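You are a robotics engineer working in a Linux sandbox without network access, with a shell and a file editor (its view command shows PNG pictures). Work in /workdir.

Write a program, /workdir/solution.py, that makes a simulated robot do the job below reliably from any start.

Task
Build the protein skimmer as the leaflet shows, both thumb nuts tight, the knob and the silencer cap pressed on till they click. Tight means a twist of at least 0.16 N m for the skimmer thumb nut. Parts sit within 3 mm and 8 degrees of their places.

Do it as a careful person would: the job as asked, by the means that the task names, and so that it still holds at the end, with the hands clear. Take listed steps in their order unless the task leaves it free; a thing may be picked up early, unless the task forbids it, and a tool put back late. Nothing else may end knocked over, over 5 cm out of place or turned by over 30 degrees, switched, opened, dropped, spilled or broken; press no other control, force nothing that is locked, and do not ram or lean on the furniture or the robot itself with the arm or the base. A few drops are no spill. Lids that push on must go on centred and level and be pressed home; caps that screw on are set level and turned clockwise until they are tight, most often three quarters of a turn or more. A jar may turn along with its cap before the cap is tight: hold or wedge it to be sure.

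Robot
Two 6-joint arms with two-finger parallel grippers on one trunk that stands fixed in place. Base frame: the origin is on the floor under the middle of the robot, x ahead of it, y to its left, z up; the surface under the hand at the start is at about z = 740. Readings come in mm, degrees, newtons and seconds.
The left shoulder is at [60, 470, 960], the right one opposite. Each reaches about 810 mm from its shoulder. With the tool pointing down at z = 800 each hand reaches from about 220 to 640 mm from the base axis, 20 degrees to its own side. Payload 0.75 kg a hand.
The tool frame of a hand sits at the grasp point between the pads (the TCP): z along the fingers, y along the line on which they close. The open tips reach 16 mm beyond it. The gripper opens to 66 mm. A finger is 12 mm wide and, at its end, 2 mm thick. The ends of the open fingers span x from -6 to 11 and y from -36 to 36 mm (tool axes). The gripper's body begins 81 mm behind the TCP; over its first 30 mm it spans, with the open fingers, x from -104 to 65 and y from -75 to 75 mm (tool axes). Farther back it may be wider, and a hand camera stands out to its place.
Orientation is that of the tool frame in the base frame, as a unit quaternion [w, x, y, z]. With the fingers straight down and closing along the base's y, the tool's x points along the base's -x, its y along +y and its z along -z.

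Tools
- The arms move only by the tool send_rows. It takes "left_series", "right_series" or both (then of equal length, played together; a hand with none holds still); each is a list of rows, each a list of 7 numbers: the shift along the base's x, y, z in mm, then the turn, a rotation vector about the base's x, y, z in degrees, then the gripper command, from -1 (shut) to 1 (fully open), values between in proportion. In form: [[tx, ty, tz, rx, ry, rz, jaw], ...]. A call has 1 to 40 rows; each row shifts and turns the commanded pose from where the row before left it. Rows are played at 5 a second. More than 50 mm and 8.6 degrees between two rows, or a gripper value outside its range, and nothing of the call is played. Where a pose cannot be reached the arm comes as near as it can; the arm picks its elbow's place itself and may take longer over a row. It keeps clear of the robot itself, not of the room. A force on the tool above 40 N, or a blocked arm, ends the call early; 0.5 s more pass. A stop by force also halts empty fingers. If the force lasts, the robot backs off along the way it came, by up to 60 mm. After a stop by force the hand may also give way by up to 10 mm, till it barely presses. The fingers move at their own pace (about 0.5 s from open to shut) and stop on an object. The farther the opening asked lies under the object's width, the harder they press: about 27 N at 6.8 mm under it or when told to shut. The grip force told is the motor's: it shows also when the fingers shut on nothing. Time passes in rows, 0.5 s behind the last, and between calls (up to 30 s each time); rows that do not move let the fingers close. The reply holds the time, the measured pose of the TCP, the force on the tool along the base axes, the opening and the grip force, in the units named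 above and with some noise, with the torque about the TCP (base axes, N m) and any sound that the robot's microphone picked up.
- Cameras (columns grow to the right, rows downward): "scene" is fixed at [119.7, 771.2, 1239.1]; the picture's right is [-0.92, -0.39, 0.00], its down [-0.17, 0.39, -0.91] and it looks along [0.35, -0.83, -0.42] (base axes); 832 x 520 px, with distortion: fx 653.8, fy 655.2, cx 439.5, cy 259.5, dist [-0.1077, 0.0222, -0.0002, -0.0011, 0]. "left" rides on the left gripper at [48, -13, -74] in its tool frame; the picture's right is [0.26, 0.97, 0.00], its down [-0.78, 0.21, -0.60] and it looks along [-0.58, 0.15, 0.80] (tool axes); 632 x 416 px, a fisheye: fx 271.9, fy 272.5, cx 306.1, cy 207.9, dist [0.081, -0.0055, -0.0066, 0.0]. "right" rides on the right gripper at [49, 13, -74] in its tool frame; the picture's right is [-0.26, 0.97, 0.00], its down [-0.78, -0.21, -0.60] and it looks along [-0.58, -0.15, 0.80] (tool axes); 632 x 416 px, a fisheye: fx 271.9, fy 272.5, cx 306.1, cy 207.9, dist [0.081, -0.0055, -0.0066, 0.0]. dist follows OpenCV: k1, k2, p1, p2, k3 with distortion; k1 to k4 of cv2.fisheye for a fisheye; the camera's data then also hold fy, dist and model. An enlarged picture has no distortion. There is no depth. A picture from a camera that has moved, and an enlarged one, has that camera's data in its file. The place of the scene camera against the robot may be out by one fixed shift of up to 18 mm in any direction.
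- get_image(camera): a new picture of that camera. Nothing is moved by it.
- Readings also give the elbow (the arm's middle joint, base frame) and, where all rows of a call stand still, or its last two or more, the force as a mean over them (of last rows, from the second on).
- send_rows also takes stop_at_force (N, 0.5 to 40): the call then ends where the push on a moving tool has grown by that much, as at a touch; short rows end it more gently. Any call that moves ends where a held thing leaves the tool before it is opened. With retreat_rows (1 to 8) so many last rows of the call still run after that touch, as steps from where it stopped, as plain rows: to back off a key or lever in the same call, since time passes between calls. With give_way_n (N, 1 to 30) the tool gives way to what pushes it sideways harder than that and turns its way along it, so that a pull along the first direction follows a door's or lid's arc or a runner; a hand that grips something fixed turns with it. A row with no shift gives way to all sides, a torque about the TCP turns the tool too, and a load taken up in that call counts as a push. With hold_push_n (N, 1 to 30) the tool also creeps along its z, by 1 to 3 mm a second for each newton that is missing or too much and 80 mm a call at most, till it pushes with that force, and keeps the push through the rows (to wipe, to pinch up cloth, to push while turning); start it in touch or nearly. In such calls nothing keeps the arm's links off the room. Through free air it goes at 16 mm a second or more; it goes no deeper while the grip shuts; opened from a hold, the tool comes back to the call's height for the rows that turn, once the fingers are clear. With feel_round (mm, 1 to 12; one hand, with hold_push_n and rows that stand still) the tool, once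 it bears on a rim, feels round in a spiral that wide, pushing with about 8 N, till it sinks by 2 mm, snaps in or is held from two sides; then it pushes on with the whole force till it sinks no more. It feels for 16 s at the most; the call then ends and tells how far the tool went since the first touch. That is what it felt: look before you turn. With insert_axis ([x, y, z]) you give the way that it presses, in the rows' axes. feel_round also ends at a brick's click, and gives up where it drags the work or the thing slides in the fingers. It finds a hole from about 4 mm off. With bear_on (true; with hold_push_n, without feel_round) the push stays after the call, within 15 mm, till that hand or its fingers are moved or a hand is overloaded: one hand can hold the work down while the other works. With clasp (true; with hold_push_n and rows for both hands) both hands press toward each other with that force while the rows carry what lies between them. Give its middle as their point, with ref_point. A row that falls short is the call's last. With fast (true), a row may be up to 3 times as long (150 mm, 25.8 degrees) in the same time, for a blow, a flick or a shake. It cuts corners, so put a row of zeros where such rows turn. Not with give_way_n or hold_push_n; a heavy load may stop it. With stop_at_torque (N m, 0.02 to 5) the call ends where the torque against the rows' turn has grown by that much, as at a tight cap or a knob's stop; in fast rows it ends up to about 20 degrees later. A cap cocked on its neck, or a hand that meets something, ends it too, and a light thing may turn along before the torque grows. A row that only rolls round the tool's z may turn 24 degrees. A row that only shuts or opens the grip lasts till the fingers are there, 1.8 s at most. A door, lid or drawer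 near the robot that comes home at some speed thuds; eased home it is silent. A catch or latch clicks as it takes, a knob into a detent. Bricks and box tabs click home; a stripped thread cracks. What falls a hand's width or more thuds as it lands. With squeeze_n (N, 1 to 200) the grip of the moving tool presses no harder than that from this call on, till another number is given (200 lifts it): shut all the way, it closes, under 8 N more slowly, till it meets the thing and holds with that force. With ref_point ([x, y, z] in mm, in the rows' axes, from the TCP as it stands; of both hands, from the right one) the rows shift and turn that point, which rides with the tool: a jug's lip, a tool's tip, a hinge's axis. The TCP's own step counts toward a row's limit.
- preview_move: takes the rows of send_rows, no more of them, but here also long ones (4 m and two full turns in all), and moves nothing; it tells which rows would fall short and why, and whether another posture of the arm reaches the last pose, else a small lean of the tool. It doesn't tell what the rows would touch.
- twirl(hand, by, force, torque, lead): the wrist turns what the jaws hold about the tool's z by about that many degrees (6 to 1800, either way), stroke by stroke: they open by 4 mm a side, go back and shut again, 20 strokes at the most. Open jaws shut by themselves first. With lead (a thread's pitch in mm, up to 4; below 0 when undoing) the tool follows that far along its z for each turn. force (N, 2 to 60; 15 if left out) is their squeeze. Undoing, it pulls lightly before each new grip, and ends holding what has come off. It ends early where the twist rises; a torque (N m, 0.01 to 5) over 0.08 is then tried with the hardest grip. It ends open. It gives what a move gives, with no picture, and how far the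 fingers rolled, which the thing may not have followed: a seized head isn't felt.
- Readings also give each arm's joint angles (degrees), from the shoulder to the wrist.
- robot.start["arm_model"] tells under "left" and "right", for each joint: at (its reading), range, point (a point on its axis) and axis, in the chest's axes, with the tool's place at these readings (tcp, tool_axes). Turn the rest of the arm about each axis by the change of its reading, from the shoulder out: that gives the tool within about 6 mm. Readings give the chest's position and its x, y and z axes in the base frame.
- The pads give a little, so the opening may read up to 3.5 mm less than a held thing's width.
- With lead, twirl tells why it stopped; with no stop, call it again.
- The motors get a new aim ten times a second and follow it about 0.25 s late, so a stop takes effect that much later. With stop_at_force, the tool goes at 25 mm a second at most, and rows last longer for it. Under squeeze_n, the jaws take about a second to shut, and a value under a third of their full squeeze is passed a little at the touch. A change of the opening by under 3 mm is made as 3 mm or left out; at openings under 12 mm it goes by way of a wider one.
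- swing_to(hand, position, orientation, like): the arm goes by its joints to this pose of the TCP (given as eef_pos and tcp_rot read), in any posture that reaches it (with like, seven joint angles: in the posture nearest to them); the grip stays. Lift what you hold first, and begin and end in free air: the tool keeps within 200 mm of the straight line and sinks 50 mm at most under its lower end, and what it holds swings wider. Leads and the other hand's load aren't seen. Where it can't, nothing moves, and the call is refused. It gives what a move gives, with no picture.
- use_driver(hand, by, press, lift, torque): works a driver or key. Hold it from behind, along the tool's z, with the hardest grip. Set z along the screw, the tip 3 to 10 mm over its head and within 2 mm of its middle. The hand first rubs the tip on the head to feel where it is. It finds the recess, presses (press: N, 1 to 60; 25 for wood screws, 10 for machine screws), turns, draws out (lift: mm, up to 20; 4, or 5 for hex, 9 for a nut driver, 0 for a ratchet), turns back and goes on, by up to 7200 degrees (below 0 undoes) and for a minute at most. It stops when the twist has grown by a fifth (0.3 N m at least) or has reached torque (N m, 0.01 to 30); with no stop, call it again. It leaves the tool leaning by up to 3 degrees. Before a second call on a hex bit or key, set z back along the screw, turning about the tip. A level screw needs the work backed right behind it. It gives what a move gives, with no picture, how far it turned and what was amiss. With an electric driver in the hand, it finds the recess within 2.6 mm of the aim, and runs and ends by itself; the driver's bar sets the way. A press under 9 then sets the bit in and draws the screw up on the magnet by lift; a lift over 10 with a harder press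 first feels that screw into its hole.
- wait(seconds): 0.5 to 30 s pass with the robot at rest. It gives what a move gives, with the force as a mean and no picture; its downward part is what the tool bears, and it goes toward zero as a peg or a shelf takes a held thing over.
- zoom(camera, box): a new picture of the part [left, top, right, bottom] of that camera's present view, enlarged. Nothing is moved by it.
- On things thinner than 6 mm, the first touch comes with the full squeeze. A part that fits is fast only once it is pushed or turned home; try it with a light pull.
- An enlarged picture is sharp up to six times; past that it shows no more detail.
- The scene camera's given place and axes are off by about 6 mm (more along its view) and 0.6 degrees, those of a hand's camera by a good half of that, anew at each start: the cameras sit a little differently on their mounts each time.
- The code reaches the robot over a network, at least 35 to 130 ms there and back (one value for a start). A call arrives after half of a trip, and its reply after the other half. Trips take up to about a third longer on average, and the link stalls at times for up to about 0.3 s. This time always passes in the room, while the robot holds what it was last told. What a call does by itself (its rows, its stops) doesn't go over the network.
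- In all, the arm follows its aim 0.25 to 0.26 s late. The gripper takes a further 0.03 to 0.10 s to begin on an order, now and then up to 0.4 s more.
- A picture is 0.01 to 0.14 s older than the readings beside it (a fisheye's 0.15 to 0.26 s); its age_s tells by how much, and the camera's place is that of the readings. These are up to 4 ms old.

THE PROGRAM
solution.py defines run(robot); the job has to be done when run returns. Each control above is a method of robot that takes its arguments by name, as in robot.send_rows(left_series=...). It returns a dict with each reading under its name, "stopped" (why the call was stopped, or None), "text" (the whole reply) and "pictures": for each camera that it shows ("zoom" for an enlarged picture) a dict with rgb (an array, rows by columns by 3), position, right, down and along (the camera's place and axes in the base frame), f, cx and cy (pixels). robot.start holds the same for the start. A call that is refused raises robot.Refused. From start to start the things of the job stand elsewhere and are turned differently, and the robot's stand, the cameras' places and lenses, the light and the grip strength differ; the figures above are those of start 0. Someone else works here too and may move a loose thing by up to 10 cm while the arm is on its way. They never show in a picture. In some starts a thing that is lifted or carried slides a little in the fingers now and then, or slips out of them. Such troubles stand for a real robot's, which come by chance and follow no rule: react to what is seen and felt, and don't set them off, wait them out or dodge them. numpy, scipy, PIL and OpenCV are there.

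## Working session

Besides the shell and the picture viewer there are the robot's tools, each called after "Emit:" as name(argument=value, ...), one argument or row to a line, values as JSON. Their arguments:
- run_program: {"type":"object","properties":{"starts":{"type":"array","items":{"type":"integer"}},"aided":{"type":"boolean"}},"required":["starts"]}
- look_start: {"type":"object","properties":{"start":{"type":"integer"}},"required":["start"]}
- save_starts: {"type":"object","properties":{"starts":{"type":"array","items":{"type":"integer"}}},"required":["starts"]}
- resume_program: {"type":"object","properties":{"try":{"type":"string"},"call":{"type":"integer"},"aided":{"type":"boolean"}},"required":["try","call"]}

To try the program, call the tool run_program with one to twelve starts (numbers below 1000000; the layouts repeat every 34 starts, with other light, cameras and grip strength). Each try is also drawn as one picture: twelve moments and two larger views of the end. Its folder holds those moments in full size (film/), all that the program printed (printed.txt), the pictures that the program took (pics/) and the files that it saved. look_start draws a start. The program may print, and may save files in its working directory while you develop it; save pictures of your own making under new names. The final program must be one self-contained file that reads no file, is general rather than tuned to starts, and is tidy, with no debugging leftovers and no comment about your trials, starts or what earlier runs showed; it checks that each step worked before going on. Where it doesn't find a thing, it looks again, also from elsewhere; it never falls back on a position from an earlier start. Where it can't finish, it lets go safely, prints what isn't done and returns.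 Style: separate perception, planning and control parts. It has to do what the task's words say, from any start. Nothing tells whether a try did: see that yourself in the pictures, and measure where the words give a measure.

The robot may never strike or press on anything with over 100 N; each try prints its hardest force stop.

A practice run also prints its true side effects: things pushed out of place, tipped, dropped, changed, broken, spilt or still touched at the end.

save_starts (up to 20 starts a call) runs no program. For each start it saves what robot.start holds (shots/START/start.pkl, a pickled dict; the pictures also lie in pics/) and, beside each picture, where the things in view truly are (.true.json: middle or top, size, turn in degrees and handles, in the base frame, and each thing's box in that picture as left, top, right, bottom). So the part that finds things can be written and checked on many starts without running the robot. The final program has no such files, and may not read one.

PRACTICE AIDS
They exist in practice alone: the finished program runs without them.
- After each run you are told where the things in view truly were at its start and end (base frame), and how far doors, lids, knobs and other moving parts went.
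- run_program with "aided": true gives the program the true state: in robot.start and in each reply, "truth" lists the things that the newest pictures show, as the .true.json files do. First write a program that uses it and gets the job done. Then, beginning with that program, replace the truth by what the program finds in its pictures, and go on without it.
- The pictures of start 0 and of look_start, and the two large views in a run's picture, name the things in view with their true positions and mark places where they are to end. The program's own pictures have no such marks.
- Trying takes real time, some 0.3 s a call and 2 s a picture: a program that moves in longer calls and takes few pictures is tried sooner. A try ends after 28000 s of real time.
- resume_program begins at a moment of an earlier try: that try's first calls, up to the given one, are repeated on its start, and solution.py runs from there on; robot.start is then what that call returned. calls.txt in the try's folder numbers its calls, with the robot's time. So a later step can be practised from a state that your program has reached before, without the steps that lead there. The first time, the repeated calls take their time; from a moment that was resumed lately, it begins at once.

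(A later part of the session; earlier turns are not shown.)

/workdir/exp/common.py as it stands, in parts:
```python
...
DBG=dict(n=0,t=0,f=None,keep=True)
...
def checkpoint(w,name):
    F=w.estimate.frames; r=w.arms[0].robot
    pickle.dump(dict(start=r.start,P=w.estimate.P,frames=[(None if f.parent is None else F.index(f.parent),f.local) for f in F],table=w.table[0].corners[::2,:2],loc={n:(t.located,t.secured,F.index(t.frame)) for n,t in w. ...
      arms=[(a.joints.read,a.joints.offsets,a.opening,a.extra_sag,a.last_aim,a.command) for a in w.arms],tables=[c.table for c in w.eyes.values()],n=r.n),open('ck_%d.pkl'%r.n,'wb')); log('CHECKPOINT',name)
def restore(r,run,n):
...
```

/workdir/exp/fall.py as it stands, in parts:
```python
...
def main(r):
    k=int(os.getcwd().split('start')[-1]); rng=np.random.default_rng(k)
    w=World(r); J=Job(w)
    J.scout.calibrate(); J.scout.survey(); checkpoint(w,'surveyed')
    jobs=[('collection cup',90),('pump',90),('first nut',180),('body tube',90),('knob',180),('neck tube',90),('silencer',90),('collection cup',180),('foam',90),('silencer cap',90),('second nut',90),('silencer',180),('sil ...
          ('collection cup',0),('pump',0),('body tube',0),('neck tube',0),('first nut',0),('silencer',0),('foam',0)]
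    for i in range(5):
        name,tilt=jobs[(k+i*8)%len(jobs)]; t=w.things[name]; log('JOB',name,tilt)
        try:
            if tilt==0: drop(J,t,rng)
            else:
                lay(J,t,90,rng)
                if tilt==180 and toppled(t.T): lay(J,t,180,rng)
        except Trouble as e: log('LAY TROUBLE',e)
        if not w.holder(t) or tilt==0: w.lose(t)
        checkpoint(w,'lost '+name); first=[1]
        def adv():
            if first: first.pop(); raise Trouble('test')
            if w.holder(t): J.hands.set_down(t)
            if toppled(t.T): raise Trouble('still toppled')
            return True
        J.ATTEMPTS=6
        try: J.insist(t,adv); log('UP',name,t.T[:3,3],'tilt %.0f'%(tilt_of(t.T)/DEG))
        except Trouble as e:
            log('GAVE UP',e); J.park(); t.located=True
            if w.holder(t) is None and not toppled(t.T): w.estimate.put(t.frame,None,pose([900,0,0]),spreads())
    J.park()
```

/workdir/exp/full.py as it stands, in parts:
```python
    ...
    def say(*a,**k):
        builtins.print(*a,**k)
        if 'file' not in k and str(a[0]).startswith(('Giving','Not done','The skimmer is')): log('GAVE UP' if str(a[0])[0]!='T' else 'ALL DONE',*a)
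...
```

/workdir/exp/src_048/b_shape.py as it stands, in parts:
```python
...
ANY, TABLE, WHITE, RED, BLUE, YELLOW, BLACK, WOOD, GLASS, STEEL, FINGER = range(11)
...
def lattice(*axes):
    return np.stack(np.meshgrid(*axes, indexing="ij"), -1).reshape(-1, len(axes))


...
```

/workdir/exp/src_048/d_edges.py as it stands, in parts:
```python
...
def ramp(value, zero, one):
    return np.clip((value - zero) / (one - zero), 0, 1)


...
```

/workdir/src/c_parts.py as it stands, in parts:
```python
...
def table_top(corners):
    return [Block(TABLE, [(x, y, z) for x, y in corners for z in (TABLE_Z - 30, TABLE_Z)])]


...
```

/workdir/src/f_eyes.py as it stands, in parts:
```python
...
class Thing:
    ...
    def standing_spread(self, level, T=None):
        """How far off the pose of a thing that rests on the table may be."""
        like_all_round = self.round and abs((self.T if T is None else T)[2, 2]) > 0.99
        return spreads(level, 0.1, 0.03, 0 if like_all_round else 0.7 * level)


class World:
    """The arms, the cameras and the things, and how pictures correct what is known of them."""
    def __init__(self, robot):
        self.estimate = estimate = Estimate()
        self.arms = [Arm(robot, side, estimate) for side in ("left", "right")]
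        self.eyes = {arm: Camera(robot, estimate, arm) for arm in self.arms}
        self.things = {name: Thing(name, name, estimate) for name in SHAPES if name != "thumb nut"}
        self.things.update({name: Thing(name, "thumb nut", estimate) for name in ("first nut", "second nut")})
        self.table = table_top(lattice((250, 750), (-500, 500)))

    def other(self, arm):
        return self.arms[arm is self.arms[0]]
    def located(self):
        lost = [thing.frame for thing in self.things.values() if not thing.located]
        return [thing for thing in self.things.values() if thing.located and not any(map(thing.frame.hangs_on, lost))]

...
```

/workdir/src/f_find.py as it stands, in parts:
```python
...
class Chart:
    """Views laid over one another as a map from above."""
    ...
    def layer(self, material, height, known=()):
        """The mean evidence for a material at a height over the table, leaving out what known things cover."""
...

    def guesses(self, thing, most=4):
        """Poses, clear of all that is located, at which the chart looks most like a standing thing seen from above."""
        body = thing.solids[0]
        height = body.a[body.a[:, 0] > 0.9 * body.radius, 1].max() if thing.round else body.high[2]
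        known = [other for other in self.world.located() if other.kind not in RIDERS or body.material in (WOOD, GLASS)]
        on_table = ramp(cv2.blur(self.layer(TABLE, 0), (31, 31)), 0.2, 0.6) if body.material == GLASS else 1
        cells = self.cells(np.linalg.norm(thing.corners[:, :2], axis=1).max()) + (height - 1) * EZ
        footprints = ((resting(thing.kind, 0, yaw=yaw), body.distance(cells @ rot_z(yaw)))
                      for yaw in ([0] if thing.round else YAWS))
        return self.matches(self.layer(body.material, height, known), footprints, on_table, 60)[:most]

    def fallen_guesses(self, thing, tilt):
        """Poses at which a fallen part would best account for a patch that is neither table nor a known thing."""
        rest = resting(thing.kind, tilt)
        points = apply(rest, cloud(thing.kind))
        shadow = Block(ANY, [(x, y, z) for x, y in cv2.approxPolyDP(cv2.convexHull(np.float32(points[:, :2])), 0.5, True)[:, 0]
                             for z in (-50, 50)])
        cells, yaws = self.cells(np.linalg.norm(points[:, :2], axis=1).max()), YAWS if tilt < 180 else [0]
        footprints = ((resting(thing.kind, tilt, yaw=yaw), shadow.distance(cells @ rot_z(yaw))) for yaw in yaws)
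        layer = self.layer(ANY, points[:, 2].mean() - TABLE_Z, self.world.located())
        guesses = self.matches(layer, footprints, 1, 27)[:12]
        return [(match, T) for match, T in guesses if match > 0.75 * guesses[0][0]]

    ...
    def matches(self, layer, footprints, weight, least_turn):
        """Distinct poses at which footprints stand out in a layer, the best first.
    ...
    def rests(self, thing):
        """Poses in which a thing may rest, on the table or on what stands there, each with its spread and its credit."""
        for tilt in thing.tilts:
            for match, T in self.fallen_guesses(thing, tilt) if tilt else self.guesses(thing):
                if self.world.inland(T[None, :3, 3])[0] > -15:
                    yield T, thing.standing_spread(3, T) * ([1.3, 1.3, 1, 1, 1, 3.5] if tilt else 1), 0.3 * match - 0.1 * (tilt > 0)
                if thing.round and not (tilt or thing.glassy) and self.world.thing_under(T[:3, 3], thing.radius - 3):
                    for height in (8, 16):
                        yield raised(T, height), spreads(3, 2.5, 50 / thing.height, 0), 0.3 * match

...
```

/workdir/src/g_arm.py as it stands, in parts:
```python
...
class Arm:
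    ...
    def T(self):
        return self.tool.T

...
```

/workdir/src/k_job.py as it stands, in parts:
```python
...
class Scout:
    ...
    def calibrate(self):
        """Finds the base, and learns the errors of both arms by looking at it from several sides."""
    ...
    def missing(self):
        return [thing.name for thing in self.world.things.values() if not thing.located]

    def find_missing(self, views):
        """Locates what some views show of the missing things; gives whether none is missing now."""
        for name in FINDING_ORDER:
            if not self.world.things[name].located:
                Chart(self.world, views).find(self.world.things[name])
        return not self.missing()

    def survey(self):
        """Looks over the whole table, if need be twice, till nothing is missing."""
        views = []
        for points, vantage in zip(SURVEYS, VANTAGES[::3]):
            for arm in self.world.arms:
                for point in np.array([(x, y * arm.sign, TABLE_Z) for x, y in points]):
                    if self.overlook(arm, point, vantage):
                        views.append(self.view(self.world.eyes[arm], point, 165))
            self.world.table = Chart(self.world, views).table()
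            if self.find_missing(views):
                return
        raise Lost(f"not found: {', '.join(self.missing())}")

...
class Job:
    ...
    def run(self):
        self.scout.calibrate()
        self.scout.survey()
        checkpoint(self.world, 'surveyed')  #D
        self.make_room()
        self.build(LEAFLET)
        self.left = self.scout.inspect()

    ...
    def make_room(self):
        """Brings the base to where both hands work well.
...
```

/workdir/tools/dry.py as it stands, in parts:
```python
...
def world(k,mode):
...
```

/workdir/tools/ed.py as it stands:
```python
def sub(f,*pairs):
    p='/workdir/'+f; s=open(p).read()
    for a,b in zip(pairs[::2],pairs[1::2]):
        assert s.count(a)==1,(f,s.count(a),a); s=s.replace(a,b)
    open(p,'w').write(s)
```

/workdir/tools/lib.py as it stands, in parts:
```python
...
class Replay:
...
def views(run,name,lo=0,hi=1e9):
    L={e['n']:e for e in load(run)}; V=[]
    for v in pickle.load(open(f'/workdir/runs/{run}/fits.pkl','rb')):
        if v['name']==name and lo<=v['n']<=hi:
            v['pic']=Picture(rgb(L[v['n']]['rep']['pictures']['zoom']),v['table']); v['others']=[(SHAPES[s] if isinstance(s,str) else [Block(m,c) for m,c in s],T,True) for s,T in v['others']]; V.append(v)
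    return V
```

```bash
cd /workdir; grep -n "ramp" src/a_geom.py src/b_shape.py src/d_edges.py | head -3; python3 - <<'E'
import sys; sys.path.insert(0,'tools')
from ed import sub
sub('src/f_eyes.py','''        self.table = table_top(lattice((250, 750), (-500, 500)))
''','''        self.table = table_top(lattice((250, 750), (-500, 500)))
        self.bare = None
''')
sub('src/f_find.py','''    def guesses(self, thing, most=4):
''','''    def bare(self):
        """For each cell, how far it is plain table once the known things are taken off: not the leaflet, say."""
        return ramp(cv2.blur(self.layer(ANY, 0, self.world.located()), (21, 21)), 0.6, 0.3)

    def guesses(self, thing, most=4):
''',
'''self.matches(layer, footprints, 1, 27)[:12]''','''self.matches(layer, footprints, self.world.bare, 27)[:12]''',
'''                    yield T, thing.standing_spread(3, T) * ([1.3, 1.3, 1, 1, 1, 3.5] if tilt else 1), 0.3 * match - 0.1 * (tilt > 0)
''','''                    spread = thing.standing_spread(3, T) * ([1.3, 1.3, 1, 1, 1, 3.5] if tilt else 1)
                    yield T, spread, 0.3 * match - 0.1 * (tilt > 0)
''')
sub('src/k_job.py','''            if self.find_missing(views):
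                return
        raise Lost''','''            if self.find_missing(views):
                return views
        raise Lost''',
'''        """Looks over the whole table, if need be twice, till nothing is missing."""''','''        """Looks over the whole table, if need be twice, till nothing is missing; gives the views."""''',
'''        self.scout.survey()
        self.make_room()''','''        self.world.bare = Chart(self.world, self.scout.survey()).bare()
        self.make_room()''')
E
cat exp/full.py; cat tools/rp.py; grep -n "def ramp" -A3 src/*.py
```

```text
src/d_edges.py:7:def ramp(value, zero, one):
src/d_edges.py:59:    grey = ramp(np.abs(warm), 0.42, 0.28) * ramp(r - g, 0.25, 0.15)
src/d_edges.py:61:    like[..., TABLE] = ramp(green, 0.072, 0.122) * grey * ramp(light, 0.15, 0.3)
def main(r):
    import builtins
    def say(*a,**k):
        builtins.print(*a,**k)
        if 'file' not in k and str(a[0]).startswith(('Giving','Not done','The skimmer is')): log('GAVE UP' if str(a[0])[0]!='T' else 'ALL DONE',*a)
    globals()['print']=say
    real_run(r)
"""replay from a checkpoint offline: from rp import *; w,J=resume(run,n)"""
from lib import *
def resume(run,n):
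    r=Replay(run); r.k=n; r.n=n; rep=[e for e in r.L[:n+1] if e['call']!='zoom'][-1]['rep']; r.start=rep
    DBG['f']=sys.stdout; w=restore(r,run,n); return w,Job(w)
src/d_edges.py:7:def ramp(value, zero, one):
src/d_edges.py-8-    return np.clip((value - zero) / (one - zero), 0, 1)
src/d_edges.py-9-
src/d_edges.py-10-Traceback (most recent call last):
  File "<stdin>", line 19, in <module>
  File "/workdir/tools/ed.py", line 4, in sub
    assert s.count(a)==1,(f,s.count(a),a); s=s.replace(a,b)
           ^^^^^^^^^^^^^
AssertionError: ('src/k_job.py', 0, '        self.scout.survey()\n        self.make_room()')
```

```bash
cd /workdir; grep -n "self.scout.survey()" -B2 -A4 src/k_job.py; grep -n "return views" src/k_job.py; cat tools/lib.py | head -60
```

```text
191-    def run(self):
192-        self.scout.calibrate()
193:        self.scout.survey()
194-        checkpoint(self.world, 'surveyed')  #D
195-        self.make_room()
196-        self.build(LEAFLET)
197-        self.left = self.scout.inspect()
import sys,glob,os
sys.path.insert(0,'/workdir/tools')
for _f in sorted(glob.glob('/workdir/src/*.py'))+['/workdir/exp/common.py']:
    exec(compile(open(_f).read(),_f,'exec'))
from plot import panel,grid
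def load(run): return pickle.load(open(f'/workdir/runs/{run}/log.pkl','rb'))
def rgb(d): return dict(d,rgb=cv2.imdecode(d['rgb'],1)) if d['rgb'].ndim<3 else d
def sheet(ims,cols,size=None,out='/tmp/m.png'):
    w=size or max(i.shape[1] for i in ims)
    ims=[cv2.resize(i,(w,int(i.shape[0]*w/i.shape[1])),interpolation=cv2.INTER_AREA) for i in ims]
    h=max(i.shape[0] for i in ims)
    grid([np.pad(i,((0,h-i.shape[0]),(0,0),(0,0))) for i in ims],cols,out)

class Replay:
    Refused=RuntimeError
    def __init__(s,run): s.L=load(run); s.start=s.L[0]['rep']; s.k=0
    def __getattr__(s,name):
        def f(**kw):
            s.k+=1; e=s.L[s.k]; assert e['call']==name,(s.k,name,e['call']); return dict(e['rep'],pictures={c:rgb(p) for c,p in e['rep']['pictures'].items()})
        return f
def views(run,name,lo=0,hi=1e9):
    L={e['n']:e for e in load(run)}; V=[]
    for v in pickle.load(open(f'/workdir/runs/{run}/fits.pkl','rb')):
        if v['name']==name and lo<=v['n']<=hi:
            v['pic']=Picture(rgb(L[v['n']]['rep']['pictures']['zoom']),v['table']); v['others']=[(SHAPES[s] if isinstance(s,str) else [Block(m,c) for m,c in s],T,True) for s,T in v['others']]; V.append(v)
    return V
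```

```bash
cd /workdir; python3 - <<'E'
import sys; sys.path.insert(0,'tools')
from ed import sub
sub('src/k_job.py','''            if self.find_missing(views):
                return
        raise Lost''','''            if self.find_missing(views):
                return views
        raise Lost''',
'''        """Looks over the whole table, if need be twice, till nothing is missing."""''','''        """Looks over the whole table, if need be twice, till nothing is missing; gives the views."""''',
'''        self.scout.survey()
        checkpoint(''','''        self.world.bare = Chart(self.world, self.scout.survey()).bare()
        checkpoint(''')
E
grep -n "bare" src/*.py | cut -c1-150; grep -n "def checkpoint" -A22 exp/common.py; grep -n "survey" tools/dry.py; (for k in 0 1 2 3 4 5 6 7 8 9 10 11 12 13 14 15; do python3 tools/dry.py $k; done > /tmp/dryA.txt 2>&1 &) ; (for k in 16 17 18 19 20 21 22 23 24 25 26 27 28 29 30 31; do python3 tools/dry.py $k; done > /tmp/dryB.txt 2>&1 &)
```

```text
src/f_eyes.py:85:        self.bare = None
src/f_find.py:70:    def bare(self):
src/f_find.py:94:        guesses = self.matches(layer, footprints, self.world.bare, 27)[:12]
src/k_job.py:193:        self.world.bare = Chart(self.world, self.scout.survey()).bare()
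71:def checkpoint(w,name):
72-    F=w.estimate.frames; r=w.arms[0].robot
73-    pickle.dump(dict(start=r.start,P=w.estimate.P,frames=[(None if f.parent is None else F.index(f.parent),f.local) for f in F],table=w.table[0].corners[::2,:2],loc={n:(t.located,t.secured,F.index(t.frame)) for n,t in w.things.items()},
74-      arms=[(a.joints.read,a.joints.offsets,a.opening,a.extra_sag,a.last_aim,a.command) for a in w.arms],tables=[c.table for c in w.eyes.values()],n=r.n),open('ck_%d.pkl'%r.n,'wb')); log('CHECKPOINT',name)
75-def restore(r,run,n):
76-    d=pickle.load(open(f'/workdir/runs/{run}/ck_{n}.pkl','rb')); old(d); now=r.start; r.start=d['start']; w=World(r); F=w.estimate.frames; w.estimate.P=d['P']; w.table=table_top(d['table']) if 'table' in d else table_top(lattice((d['edge'],760),(-680,680))); r.n=DBG['n']=d['n']
77-    for f,(p,l) in zip(F,d['frames']): f.parent=None if p is None else F[p]; f.local=l
78-    for n,t in w.things.items(): t.located,t.secured,k=d['loc'][n]; t.frame=F[k]
79-    for a,v in zip(w.arms,d['arms']):
80-        a.joints.read,a.joints.offsets,a.opening,a.extra_sag,a.last_aim,a.command=v
81-        if now: a.take(now)
82-    for c,t in zip(w.eyes.values(),d['tables']): c.table=t
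83-    return w
84-def old(d):
85-    if 'edge' in d:
86-        del d['frames'][6]; d['frames']=[(p if p is None or p<6 else p-1,l) for p,l in d['frames']]; k=np.r_[0:36,42:len(d['P'])]; d['P']=d['P'][np.ix_(k,k)]; del d['tables'][0]
87-        d['loc']={n:(v,False,8+i) for i,(n,v) in enumerate(d['loc'].items())}
5:def surveyed(k):
9:                if 'CHECKPOINT surveyed' in l and os.path.exists(d+'/ck_%s.pkl'%l.split()[0]): return d.split('/')[-1],int(l.split()[0])
46:    r=Fake(); w=restore(r,*surveyed(k)); S=w.things; rng=np.random.default_rng([k,int(mode[1:] or 0)])
```

```bash
cd /workdir; sed -i 's/        self.bare = None/        self.bare = 1.0/' src/f_eyes.py; sed -i 's/J.scout.calibrate(); J.scout.survey(); checkpoint/J.scout.calibrate(); w.bare=Chart(w,J.scout.survey()).bare(); checkpoint/' exp/fall.py; cat > /tmp/rb.py <<'E'
import sys; sys.path.insert(0,'/workdir/tools')
from lib import *
import os
os.chdir('/tmp'); DBG['f']=open('/tmp/rb.txt','w')
r=Replay('049_start38'); w=World(r); J=Job(w)
J.scout.calibrate(); V=J.scout.survey(); C=Chart(w,V); w.bare=C.bare()
L=C.layer(ANY,0,w.located())
cv2.imwrite('/tmp/m.png',np.hstack([L,w.bare]).astype(np.float32)*255)
w,J=None,None
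E
timeout 500 python3 /tmp/rb.py; tail -3 /tmp/rb.txt; cat /tmp/dryA.txt /tmp/dryB.txt | cut -c1-200
```

```text
0 0|   guess neck tube 0.44/0.24 [637.98 -63.47 740.  ] 0 tilt 0 to 0
0 0|   guess neck tube 0.23/0.22 [ 350.98 -586.54  740.  ] 0 tilt 0 to 0
0 0|   guess neck tube 0.37/0.20 [597.27 720.97 740.  ] 0 tilt 0 to 0
0 p ok 26s place [320. -60.] -90 bubb:R0/0.0 smal:L7/1.8 smal:R0/0.0 bubb:R0/0.1 firs:L14/0.5 firs:L0/0.1 smal:R0/1.9
1 p ok 26s place [320.   0.] 90 foam:R0/0.0 firs:R-10/0.5 firs:R0/1.4 foam:R0/0.6 (7)
16 p ok 20s place [335.   0.] -90 body:L0/0.0 knob:R0/0.0 body:L0/0.0 seco:R14/0.3 seco:R0/0.1 knob:R0/0.1 (7)
17 p ok 21s place [365. -60.] 180 cap:R0/0.0 seco:R0/0.0 smal:R0/1.4 seco:R34/2.2 seco:L0/1.0 cap:R0/0.3 smal:R0/1.9[ WARN:0@26.984] global loadsave.cpp:1063 imwrite_ Unsupported depth image for selected encoder is fallbacked to CV_8U.
```

View /tmp/m.png

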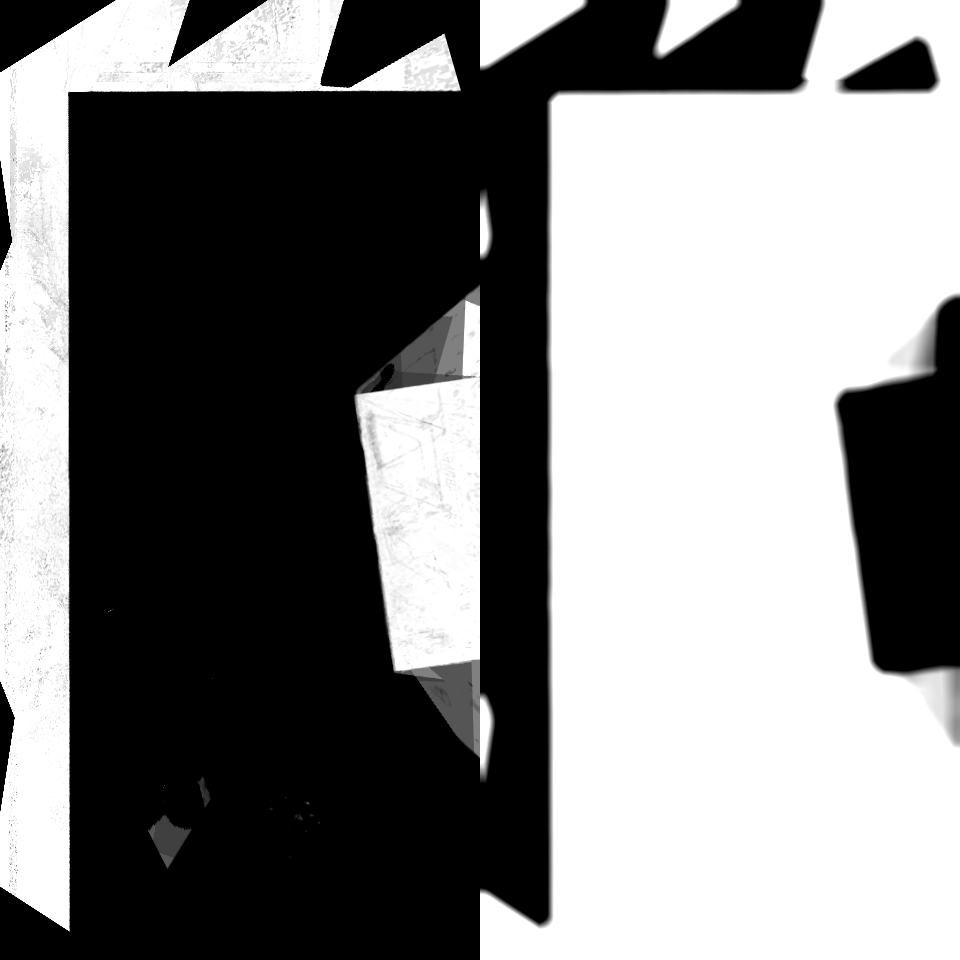

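```bash
cd /workdir; python3 - <<'E'
import sys; sys.path.insert(0,'tools')
from ed import sub
sub('src/f_find.py','''        return ramp(cv2.blur(self.layer(ANY, 0, self.world.located()), (21, 21)), 0.6, 0.3)
''','''        clutter = cv2.blur(self.layer(ANY, 0, self.world.located()), (21, 21))
        return cv2.erode(ramp(clutter, 0.5, 0.25), np.ones((25, 25)))
''')
E
sleep 330; cat /tmp/dryA.txt /tmp/dryB.txt | cut -c1-170
```

```text
0 p ok 26s place [320. -60.] -90 bubb:R0/0.0 smal:L7/1.8 smal:R0/0.0 bubb:R0/0.1 firs:L14/0.5 firs:L0/0.1 smal:R0/1.9
1 p ok 26s place [320.   0.] 90 foam:R0/0.0 firs:R-10/0.5 firs:R0/1.4 foam:R0/0.6 (7)
2 p ok 24s place [320.   0.] -90 cap:L21/0.8 cup :R0/0.0 firs:L34/2.0 firs:L0/0.1 cap:L0/0.3 cup :R7/0.2 (7)
3 p ok 22s place [290.   0.] 90 (7)
4 p ok 22s place [320.   0.] 90 foam:R14/0.3 neck:R0/0.0 firs:R39/2.8 firs:R0/0.1 foam:R0/0.6 neck:R7/0.1 (7)
5 p ok 30s place [335.   0.] -90 body:L0/0.0 cup :R0/0.0 seco:R7/0.1 body:L0/0.0 seco:R0/0.1 cup :R14/0.4 (7)
6 p FAIL recover 78s place [320.   0.] -90 firs:L0/0.0 seco:R44/4.0 firs:L0/0.1 seco:R0/0.1 TROUBLE no hand could get at the neck tube TROUBLE no hand could get at the ne
7 p ok 23s place [335.   0.] -90 bubb:L0/0.0 firs:L0/0.0 bubb:L0/0.1 firs:L0/0.1 (7)
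8 p ok 23s place [320.   0.] 90 body:R21/0.7 sile:R0/0.0 cup :R0/0.0 body:R0/0.0 firs:R34/2.3 firs:R0/0.1 seco:L34/2.1 seco:L0/0.1 sile:R0/0.0 cup :R14/0.4 (7)
9 p ok 24s place [335. -80.] -90 firs:L7/0.1 firs:R0/0.0 seco:R0/0.0 smal:R0/1.5 firs:R0/0.1 seco:R0/0.1 smal:R0/1.9
10 p ok 29s place [335. -20.] -90 pump:L21/0.9 cap:L0/0.0 firs:R44/4.2 firs:L0/0.0 pump:L7/0.2 firs:L0/0.1 cap:L7/0.4
11 p ok 24s place [335. -40.] -90 neck:R0/0.0 seco:R44/4.1 seco:R0/0.1 (7) neck:R0/0.0
12 p ok 23s place [365.   0.] -120 foam:R0/0.0 seco:R0/0.0 seco:R0/0.1 (7) foam:R21/2.0 (7) (7) (-10)
13 p ok 23s place [335.  20.] -90 body:L0/0.0 firs:L7/0.2 body:L0/0.0 firs:L0/0.1
16 p ok 20s place [335.   0.] -90 body:L0/0.0 knob:R0/0.0 body:L0/0.0 seco:R14/0.3 seco:R0/0.1 knob:R0/0.1 (7)
17 p ok 21s place [365. -60.] 180 cap:R0/0.0 seco:R0/0.0 smal:R0/1.4 seco:R34/2.2 seco:L0/1.0 cap:R0/0.3 smal:R0/1.9
18 p ok 33s place [335.   0.] -90 pump:L0/0.0 firs:L14/0.3 pump:L7/0.2 firs:L0/0.1 (7)
19 p ok 28s place [335.   0.] -90 cup :R0/0.0 firs:L0/0.0 firs:L0/0.1 cup :R14/0.4 (7)
20 p ok 29s place [335.  40.] -90 firs:L0/0.0 firs:L0/0.1 seco:R28/1.7 seco:R0/0.1
21 p ok 20s place [320. -40.] -90 sile:R0/0.0 firs:L0/0.1 firs:L0/0.1 sile:R7/0.1 (7)
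22 p ok 22s place [320.   0.] 90 pump:R0/0.0 firs:R0/0.0 seco:L0/0.1 pump:R7/0.2 firs:R0/0.1 seco:L0/0.1 (7)
23 p ok 23s place [335. -40.] -90 cap:R0/0.0 cup :R0/0.0 firs:L21/0.8 firs:L0/0.1 cap:R14/0.6 (7) cup :R7/0.1
24 p ok 20s place [380.   0.] -90 firs:L21/0.8 firs:L0/0.1 (-10) (-10)
25 p ok 27s place [320.   0.] 90 cap:R0/0.0 firs:R52/8.7 firs:R0/0.1 seco:L28/1.5 seco:L0/0.1 cap:R0/0.3 (7)
26 p ok 21s place [365.   0.] 90 knob:L7/0.1 seco:L28/1.3 seco:L0/0.1 knob:L0/0.1 (-10) (14)
27 p ok 27s place [ 380. -100.] -90 pump:R0/0.0 firs:R0/0.0 smal:R7/2.7 larg:L28/9.5 pump:R7/0.2 firs:R0/0.1 smal:R0/1.9
28 p ok 25s place [335.  20.] -90 firs:L7/0.1 firs:L0/0.1
29 p ok 20s place [335.  20.] -90 foam:L0/0.0 foam:L0/0.6
30 p ok 21s place [335.  20.] -90 knob:R0/0.0 seco:R7/0.2 seco:R0/0.1 knob:R0/0.2
31 p ok 29s place [380.   0.] -90 bubb:R0/0.0 firs:L0/0.0 bubb:R0/0.1 firs:L0/0.1 seco:R44/3.7 seco:R0/0.1 (7) (-10)
```

```bash
cd /workdir; grep -E "^(6|14|15) " /tmp/dryA.txt | cut -c1-400; cat tools/dry.py; python3 - <<'E'
import sys; sys.path.insert(0,'tools')
import glob
for d in sorted(glob.glob('runs/*_start*')):
    k=int(d.split('start')[-1])
    if k%34==6: print(d, glob.glob(d+'/ck_*')[:2])
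E
```

```text
6 p FAIL recover 78s place [320.   0.] -90 firs:L0/0.0 seco:R44/4.0 firs:L0/0.1 seco:R0/0.1 TROUBLE no hand could get at the neck tube TROUBLE no hand could get at the neck tube TROUBLE no hand could get at the neck tube
14 p ok 29s place [365.   0.] -60 knob:R0/0.0 cap:L0/0.0 firs:L28/1.4 firs:L0/0.1 (7) knob:R7/0.4 (7) cap:L0/0.3 (7) (-10)
15 p ok 22s place [350. -60.] 180 neck:L14/0.3 smal:R0/1.5 firs:R21/0.7 firs:R0/0.1 seco:R28/1.6 seco:R0/0.1 neck:L21/0.7 smal:R0/1.9
"""dry run of the whole Job with ideal arms and eyes: dry.py [m|sN] K..  (m = mirrored, sN = shuffled with seed N)"""
from lib import *
import lib, io, contextlib
G=vars(lib)
def surveyed(k):
    for d in sorted(glob.glob('/workdir/runs/*_start*'))[::-1]:
        if int(d.split('start')[1])%34==k and os.path.exists(d+'/dbg.txt'):
            for l in open(d+'/dbg.txt'):
                if 'CHECKPOINT surveyed' in l and os.path.exists(d+'/ck_%s.pkl'%l.split()[0]): return d.split('/')[-1],int(l.split()[0])
class Fake:
    start=None; n=0
    class Refused(Exception): pass
def follow(a,path,push=0.0,**k):
    for q in path:
        if np.any(np.abs(q)>JOINT_ENDS+1e-6): OUT.append('!END')
    a.push=push
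    if len(path): a.joints.read=path[-1]-a.joints.offsets; a.joints.correct()
    if push>=25: a.clicks+=1
    a.torque=np.array([0,0,0.3*(push==3)])
    if 'stop_at_torque' in k: raise Stopped('torque')
def grip(a,o): a.opening=a.width=o
def close_on(h,a,t): a.opening=0; a.width=GRIPS[t.kind].width
def sink(h,a,T,least,most,near=0.7): a.move(T,10,push=least); a.push=0
Hands.sink=sink; Arm.follow=follow; Arm.grip=grip; Hands.close_on=close_on; Arm.anchor=lambda a:None
World.look=lambda w,c,*t,**k:list(t)
def recover(J,*a):
    if sum(o.startswith('TROUBLE') for o in OUT)>2: raise RuntimeError('recover')
Job.recover=recover
OUT=[]
def log(*a):
    a=[str(x) for x in a]
    if a[0]=='pick': OUT.append('%s:%s%s/%s'%(a[1].replace('silencer ','')[:4],a[2][0].upper(),a[3].split()[1],a[3].split()[3]))
    elif a[0]=='push' and a[3]!='lean 0' and a[3]!='lean -0': OUT.append('(%s)'%a[3][5:])
    elif a[0] in('TROUBLE','place','  in fit:'): OUT.append(' '.join(a[:3]))
G['log']=log; G['checkpoint']=lambda *a:None
screw0=Hands.screw
def screw(h,step): h.world.things[step.part].frame.local=pose(step.seat); screw0(h,step)
Hands.screw=screw
watch0=Hands.watch
def watch(h,*a):
    c=watch0(h,*a)
    if len(c)<2: OUT.append('!V')
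    return c
Hands.watch=watch
def world(k,mode):
    r=Fake(); w=restore(r,*surveyed(k)); S=w.things; rng=np.random.default_rng([k,int(mode[1:] or 0)])
    for a in w.arms: a.joints.correct()
    free=[t for t in S.values() if t.frame.parent is None]
    if mode[0]=='m' or mode[0]=='s' and rng.uniform()<.5:
        for t in free: t.frame.local=pose(t.T[:3,3]*[1,-1,1],rot_z(-yaw_of(t.T)+math.pi*(t.kind in('base','cone plate'))))
    if mode[0]=='s':
        for names in(('first nut','second nut','knob','foam','neck tube'),('pump','silencer','silencer cap'),('bubble plate','body tube','collection cup','cup lid')):
            for n,T in zip(names,rng.permutation([S[n].T for n in names])): S[n].frame.local=T
    return w
def go(k,mode):
    OUT.clear(); w=world(k,mode); J=Job(w); t0=time.time(); ok='ok'
    try:
        with contextlib.redirect_stdout(io.StringIO()):
            J.make_room(); J.build(LEAFLET); J.scout.inspect(); J.park()
    except (RuntimeError,Trouble) as e: ok='FAIL %s'%e
    print(k,mode,ok,'%.0fs'%(time.time()-t0),' '.join(o for o in OUT if os.environ.get('V') or ':' not in o or float(o.split('/')[-1])>8 or sum(p[:4]==o[:4] for p in OUT)>1),flush=True)
if __name__=='__main__':
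    mode='p'
    for k in sys.argv[1:]:
        if k.isdigit(): go(int(k),mode)
        else: mode=k
runs/028_start6 ['runs/028_start6/ck_177.pkl', 'runs/028_start6/ck_293.pkl']
runs/034_start6 ['runs/034_start6/ck_767.pkl', 'runs/034_start6/ck_424.pkl']
runs/038_start108 ['runs/038_start108/ck_1277.pkl', 'runs/038_start108/ck_88.pkl']
runs/049_start40 ['runs/049_start40/ck_188.pkl', 'runs/049_start40/ck_300.pkl']
```

```bash
cd /workdir; grep "guess neck" runs/049_start40/dbg.txt | head -5; grep -h "guess neck" runs/038_start108/dbg.txt | head -4; python3 - <<'E'
import sys; sys.path.insert(0,'tools')
from lib import *
class Fake: start=None; n=0
for run,n in (('049_start40',85),('038_start108',88)):
    DBG['f']=sys.stdout
    w=restore(Fake(),run,n); print(run)
    for t in w.things.values(): print('  ',t.name,t.T[:3,3].round(0),end=';')
    print()
E
ls runs/049_start40; ls runs/049_start40/film | head -3
```

```text
85 109|   guess neck tube 0.38/0.39 [504.85 -81.41 740.  ] 0 tilt 0 to 0
85 109|   guess neck tube 0.43/0.27 [ 803.87 -198.4   740.  ] 0 tilt 0 to 0
85 109|   guess neck tube 0.34/0.19 [ 276.81 -625.52  740.  ] 0 tilt 0 to 0
85 109|   guess neck tube 0.21/0.18 [679.25 207.16 740.  ] 0 tilt 0 to 0
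88 110|   guess neck tube 0.50/0.48 [505.42 -80.66 740.  ] 0
88 110|   guess neck tube 0.24/0.21 [564.38 665.04 740.  ] 0
88 110|   guess neck tube 0.18/0.20 [ 360.47 -621.19  740.  ] 0
88 110|   guess neck tube 0.40/0.19 [ 800.5  -196.82  740.  ] 0
049_start40
   base [378. -57. 740.];   seal board [354. 263. 740.];   pipe stand [ 580. -171.  740.];   pump [321. 424. 740.];   large seal [358. 303. 757.];   bubble plate [530.  94. 740.];   body tube [494. 469. 740.];   cone plate [502. 278. 740.];   air pipe [ 579. -195.  748.];   outlet pipe [ 582. -146.  748.];   silencer [ 312. -298.  740.];   knob [ 505. -204.  740.];   foam [ 326. -200.  740.];   silencer cap [ 450. -344.  740.];   neck tube [ 804. -198.  740.];   small seal [350. 223. 757.];   collection cup [ 684. -310.  740.];   cup lid [ 402. -235.  740.];   first nut [330.  92. 740.];   second nut [593.  19. 740.];
038_start108
   base [378. -57. 740.];   seal board [354. 263. 740.];   pipe stand [ 581. -171.  740.];   pump [321. 424. 740.];   large seal [358. 303. 757.];   bubble plate [530.  95. 740.];   body tube [494. 469. 740.];   cone plate [501. 278. 740.];   air pipe [ 579. -196.  748.];   outlet pipe [ 582. -146.  748.];   silencer [ 312. -297.  740.];   knob [ 505. -204.  740.];   foam [ 325. -200.  740.];   silencer cap [ 450. -344.  740.];   neck tube [505. -81. 740.];   small seal [350. 224. 757.];   collection cup [ 684. -311.  740.];   cup lid [ 402. -234.  740.];   first nut [592.  19. 740.];   second nut [329.  92. 740.];
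calls.txt
ck_146.pkl
ck_188.pkl
ck_257.pkl
ck_300.pkl
ck_85.pkl
ck_97.pkl
dbg.txt
film
film.png
fits
fits.pkl
log.pkl
pics
printed.txt
solution.py
00_0s.png
01_28s.png
02_52s.png
```

```bash
cd /workdir; cat > /tmp/gs.py <<'E'
import glob,re,collections,numpy as np
for name in ('neck tube','body tube','collection cup'):
    R=[]
    for d in sorted(glob.glob('/workdir/runs/0[34]*_start*/dbg.txt')):
        if int(d.split('/')[-2][:3])<34: continue
        G=collections.OrderedDict()
        for l in open(d):
            if 'CHECKPOINT surveyed' in l: break
            m=re.match(r'(\d+) \d+\|\s+guess %s ([\d.]+)/([\d.]+) \[([^\]]*)\]'%name,l)
            if m: G.setdefault(m[1],[]).append((float(m[2]),float(m[3]),*map(float,m[4].split()[:2])))
        for n,g in G.items(): R.append((d.split('/')[-2],n,g))
    print(name,len(R))
    T=[];F=[]
    for d,n,g in R:
        t=g[0]; T.append((t[0]+.3*t[1],t,d,n))
        F+=[(f[0]+.3*f[1],f,d) for f in g[1:] if abs(f[3])<560]
    for x in sorted(T)[:7]: print('  first',round(x[0],2),x[1:])
    for x in sorted(F)[::-1][:10]: print('  other',round(x[0],2),x[1:])
E
python3 /tmp/gs.py
```

```text
neck tube 97
  first 0.4 ((0.31, 0.29, 597.91, 621.3), '048_start126', '85')
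  first 0.4 ((0.32, 0.27, 706.2, -71.44), '047_start92', '91')
  first 0.47 ((0.35, 0.41, 723.87, -362.71), '047_start99', '94')
  first 0.49 ((0.38, 0.37, 572.27, -52.64), '047_start143', '88')
  first 0.5 ((0.38, 0.39, 504.85, -81.41), '049_start40', '85')
  first 0.51 ((0.45, 0.2, 610.55, -150.11), '045_start24', '91')
  first 0.51 ((0.44, 0.24, 609.58, -150.87), '048_start126', '134')
  other 0.57 ((0.48, 0.29, 819.17, 167.01), '036_start53')
  other 0.57 ((0.5, 0.22, 809.55, 280.2), '034_start8')
  other 0.56 ((0.47, 0.29, 815.27, 164.69), '035_start53')
  other 0.55 ((0.5, 0.18, 609.91, -151.09), '047_start92')
  other 0.55 ((0.48, 0.23, 782.49, -214.52), '036_start42')
  other 0.54 ((0.46, 0.28, 783.89, -269.64), '038_start104')
  other 0.54 ((0.48, 0.2, 641.19, -64.26), '035_start38')
  other 0.53 ((0.44, 0.3, 806.3, 240.57), '046_start64')
  other 0.53 ((0.44, 0.29, 810.73, -178.6), '038_start114')
  other 0.53 ((0.42, 0.35, 795.82, -243.47), '037_start70')
body tube 97
  first 0.47 ((0.36, 0.38, 560.81, 291.24), '048_start129', '94')
  first 0.48 ((0.35, 0.42, 600.5, 407.47), '046_start65', '85')
  first 0.52 ((0.43, 0.29, 554.39, 73.23), '038_start105', '85')
  first 0.52 ((0.4, 0.4, 473.51, 338.6), '046_start56', '88')
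  first 0.53 ((0.36, 0.56, 580.49, 469.54), '048_start131', '94')
  first 0.56 ((0.46, 0.33, 560.96, 291.99), '045_start27', '94')
  first 0.57 ((0.45, 0.41, 414.81, 188.56), '035_start12', '85')
  other 0.36 ((0.31, 0.16, 696.14, -185.81), '035_start34')
  other 0.36 ((0.31, 0.16, 633.48, -83.7), '034_start2')
  other 0.35 ((0.3, 0.17, 706.23, 232.91), '038_start106')
  other 0.35 ((0.3, 0.17, 692.15, -187.54), '049_start34')
  other 0.35 ((0.3, 0.16, 682.29, -227.11), '036_start43')
  other 0.34 ((0.29, 0.18, 697.2, -185.71), '036_start34')
  other 0.34 ((0.28, 0.19, 671.59, -298.32), '037_start78')
  other 0.33 ((0.29, 0.15, 754.67, -71.47), '046_start65')
  other 0.33 ((0.28, 0.16, 739.49, 67.4), '047_start92')
  other 0.33 ((0.28, 0.16, 637.1, -94.44), '035_start34')
collection cup 96
  first 0.61 ((0.49, 0.39, 683.73, -310.41), '049_start40', '85')
  first 0.64 ((0.52, 0.39, 683.51, -310.81), '034_start6', '85')
  first 0.64 ((0.52, 0.41, 570.07, -52.2), '034_start19', '85')
  first 0.64 ((0.52, 0.41, 733.51, -404.57), '036_start44', '85')
  first 0.65 ((0.53, 0.4, 683.85, -310.82), '038_start108', '88')
  first 0.65 ((0.53, 0.4, 733.55, -404.14), '035_start44', '85')
  first 0.65 ((0.53, 0.4, 734.09, -404.1), '047_start146', '91')
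  other 0.42 ((0.36, 0.21, 869.61, -194.74), '038_start115')
  other 0.4 ((0.35, 0.16, 494.18, -227.52), '034_start17')
  other 0.39 ((0.34, 0.18, 862.82, -218.75), '038_start115')
  other 0.39 ((0.32, 0.22, 865.04, -146.15), '048_start126')
  other 0.38 ((0.31, 0.22, 832.94, -248.71), '046_start65')
  other 0.37 ((0.3, 0.24, 872.28, -148.41), '047_start92')
  other 0.36 ((0.29, 0.24, 864.5, -166.45), '038_start106')
  other 0.36 ((0.31, 0.16, 867.34, 182.94), '036_start51')
  other 0.36 ((0.3, 0.19, 867.7, 183.5), '037_start85')
  other 0.36 ((0.3, 0.19, 865.78, 223.14), '035_start34')
```

```bash
cd /workdir; sed -n 1,110p src/d_edges.py | grep -v '#D$'; ls -d runs/04[6-9]*/log.pkl | wc -l
```

```text
# ======================================================================
# Perception: pictures, colours and the fit of an outline to a picture
# ======================================================================

def ramp(value, zero, one):
    return np.clip((value - zero) / (one - zero), 0, 1)


def tint(colours):
    """How green and how warm colours are."""
    return np.log(colours + 1.0) @ np.array([[-0.5, 0.4], [1.0, 0.0], [-0.5, -0.4]])


def commonest(colours):
    """The colour of the tint that most of some colours share."""
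    alike = max(cKDTree(tint(colours)).query_ball_point(tint(colours), 0.025), key=len)
    return np.median(colours[alike], axis=0)


class Picture:
    """An undistorted picture with its colours balanced on the table top, at any coarseness."""

    TABLE_COLOUR = np.array([0.88, 1.0, 0.82], np.float32)
    CONTRAST = np.array([[0.33, 0.34, 0.33], [-1.4, 2.8, -1.4], [1.2, 0.0, -1.2]], np.float32)

    def __init__(self, data, usual_table):
        self.rgb = data["rgb"]
        self.f, self.centre = data["f"], np.array([data["cx"], data["cy"]])
        self.size = np.array(self.rgb.shape[1::-1])
        small = cv2.resize(self.rgb, (64, 64), interpolation=cv2.INTER_AREA).reshape(-1, 3)
        alike = (np.linalg.norm(tint(small) - tint(usual_table), axis=1) < 0.04) & (small[:, 1] > 50)
        self.table_share = alike.mean()
        self.table = np.percentile(small[alike], 60, axis=0) if self.table_share > 0.1 else usual_table

    def level(self, scale):
        """The balanced picture shrunk by a factor."""
        image = self.rgb * (self.TABLE_COLOUR / self.table).astype(np.float32)
        if scale > 1:
            image = cv2.resize(image, None, fx=1 / scale, fy=1 / scale, interpolation=cv2.INTER_AREA)
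        return cv2.GaussianBlur(image, (0, 0), 0.7)

    def project(self, points):
        return points[..., :2] / np.maximum(points[..., 2:], 1e-3) * self.f + self.centre

    def rays(self, pixels):
        return unit(np.c_[(pixels - self.centre) / self.f, np.ones(len(pixels))])

    def contains(self, pixels, margin=0):
        return np.all((pixels > margin) & (pixels < self.size - 1 - margin), axis=-1)


def likeness(colours):
    """How much balanced colours look like each material, from 0 to 1, along a new last axis."""
    r, g, b = np.moveaxis(np.log(colours + 0.03), -1, 0)
    green, warm, light = g - (r + b) / 2, r - b, colours.max(-1)
    grey = ramp(np.abs(warm), 0.42, 0.28) * ramp(r - g, 0.25, 0.15)
    like = np.zeros(colours.shape[:-1] + (FINGER + 1,), np.float32)
    like[..., TABLE] = ramp(green, 0.072, 0.122) * grey * ramp(light, 0.15, 0.3)
    like[..., WHITE] = ramp(green, 0.132, 0.082) * grey * ramp(light, 0.35, 0.5)
    like[..., RED] = ramp(r - g, 0.25, 0.45) * ramp(green, -0.04, -0.12)
    like[..., BLUE] = ramp(warm, -0.3, -0.55)
    like[..., YELLOW] = ramp(g - b, 0.55, 0.8) * ramp(green, 0.1, 0.2)
    like[..., BLACK] = like[..., FINGER] = ramp(light, 0.6, 0.38) * ramp(np.abs(warm), 0.7, 0.45)
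    like[..., WOOD] = ramp(warm, 0.25, 0.38) * ramp(np.abs(green - 0.04), 0.14, 0.08) * ramp(light, 0.25, 0.4)
    return like


KNOWN_COLOUR = np.isin(np.arange(FINGER + 1), (TABLE, WHITE, RED, BLUE, YELLOW, BLACK, WOOD, FINGER))


class Outline:
    """The edge points that a shape shows in a picture, with the materials expected on their two sides."""

    def __init__(self, picture, solids, T, others, scale=1.0, most=450):
        eye = inv(T)[:3, 3]
        rows = []
        for k, solid in enumerate(solids):
            if solid.outlined:
                reach = max(norm(eye - np.clip(eye, solid.low, solid.high)), 40.0)
                for points, tangents, f0, f1 in solid.outline(eye, max(5, 2.5 * scale) * reach / picture.f):
                    rows.append(np.c_[points, tangents, np.tile([k, f0, f1, solid.material], (len(points), 1))])
        rows = np.vstack(rows)
        seen = apply(T, rows[:, :3])
        rows = rows[(seen[:, 2] > 5) & picture.contains(picture.project(seen), 3 * scale)]
        rows = rows[spread(len(rows), 4 * most)]
        seen = apply(T, rows[:, :3])
        pixels = picture.project(seen)
        along = unit(picture.project(seen + 0.01 * rows[:, 3:6] @ T[:3, :3].T) - pixels)
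        normals = np.c_[-along[:, 1], along[:, 0]]
        offsets = np.array([-0.3, 0.3, -2.0 * scale, 2.0 * scale])
        rays = picture.rays((pixels + offsets[:, None, None] * normals).reshape(-1, 2))
        depth, material, owner, face = (a.reshape(4, -1) for a in cast_rays([(solids, T), *others], rays))
        own = (owner[:2] == rows[:, 6]) & ((face[:2] == rows[:, 7]) | (face[:2] == rows[:, 8]))
        glass = rows[:, 9] == GLASS
        visible = np.where(glass, (depth[:2] > np.linalg.norm(seen, axis=1) - 1.5).all(0),
                           own.any(0) & ((owner[0] != owner[1]) | (face[0] != face[1])))
        clean = (material[0] == material[2]) & (material[1] == material[3])
        contour = (material[2] != material[3]) & KNOWN_COLOUR[material[2:]].any(0) & ~glass
        contour &= ~np.isin(material[2:], (BLACK, FINGER)).all(0)
        keep = np.flatnonzero(visible & clean)
        keep = keep[spread(len(keep), most)]
        self.points, self.normals = rows[keep, :3], normals[keep]
        self.sides, self.contour, self.glass = material[2:, keep], contour[keep], glass[keep]
        self.weights = np.where(self.contour, 1.0, np.where(self.glass, 0.7, 0.35))

    def __len__(self):
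        return len(self.points)
34
```

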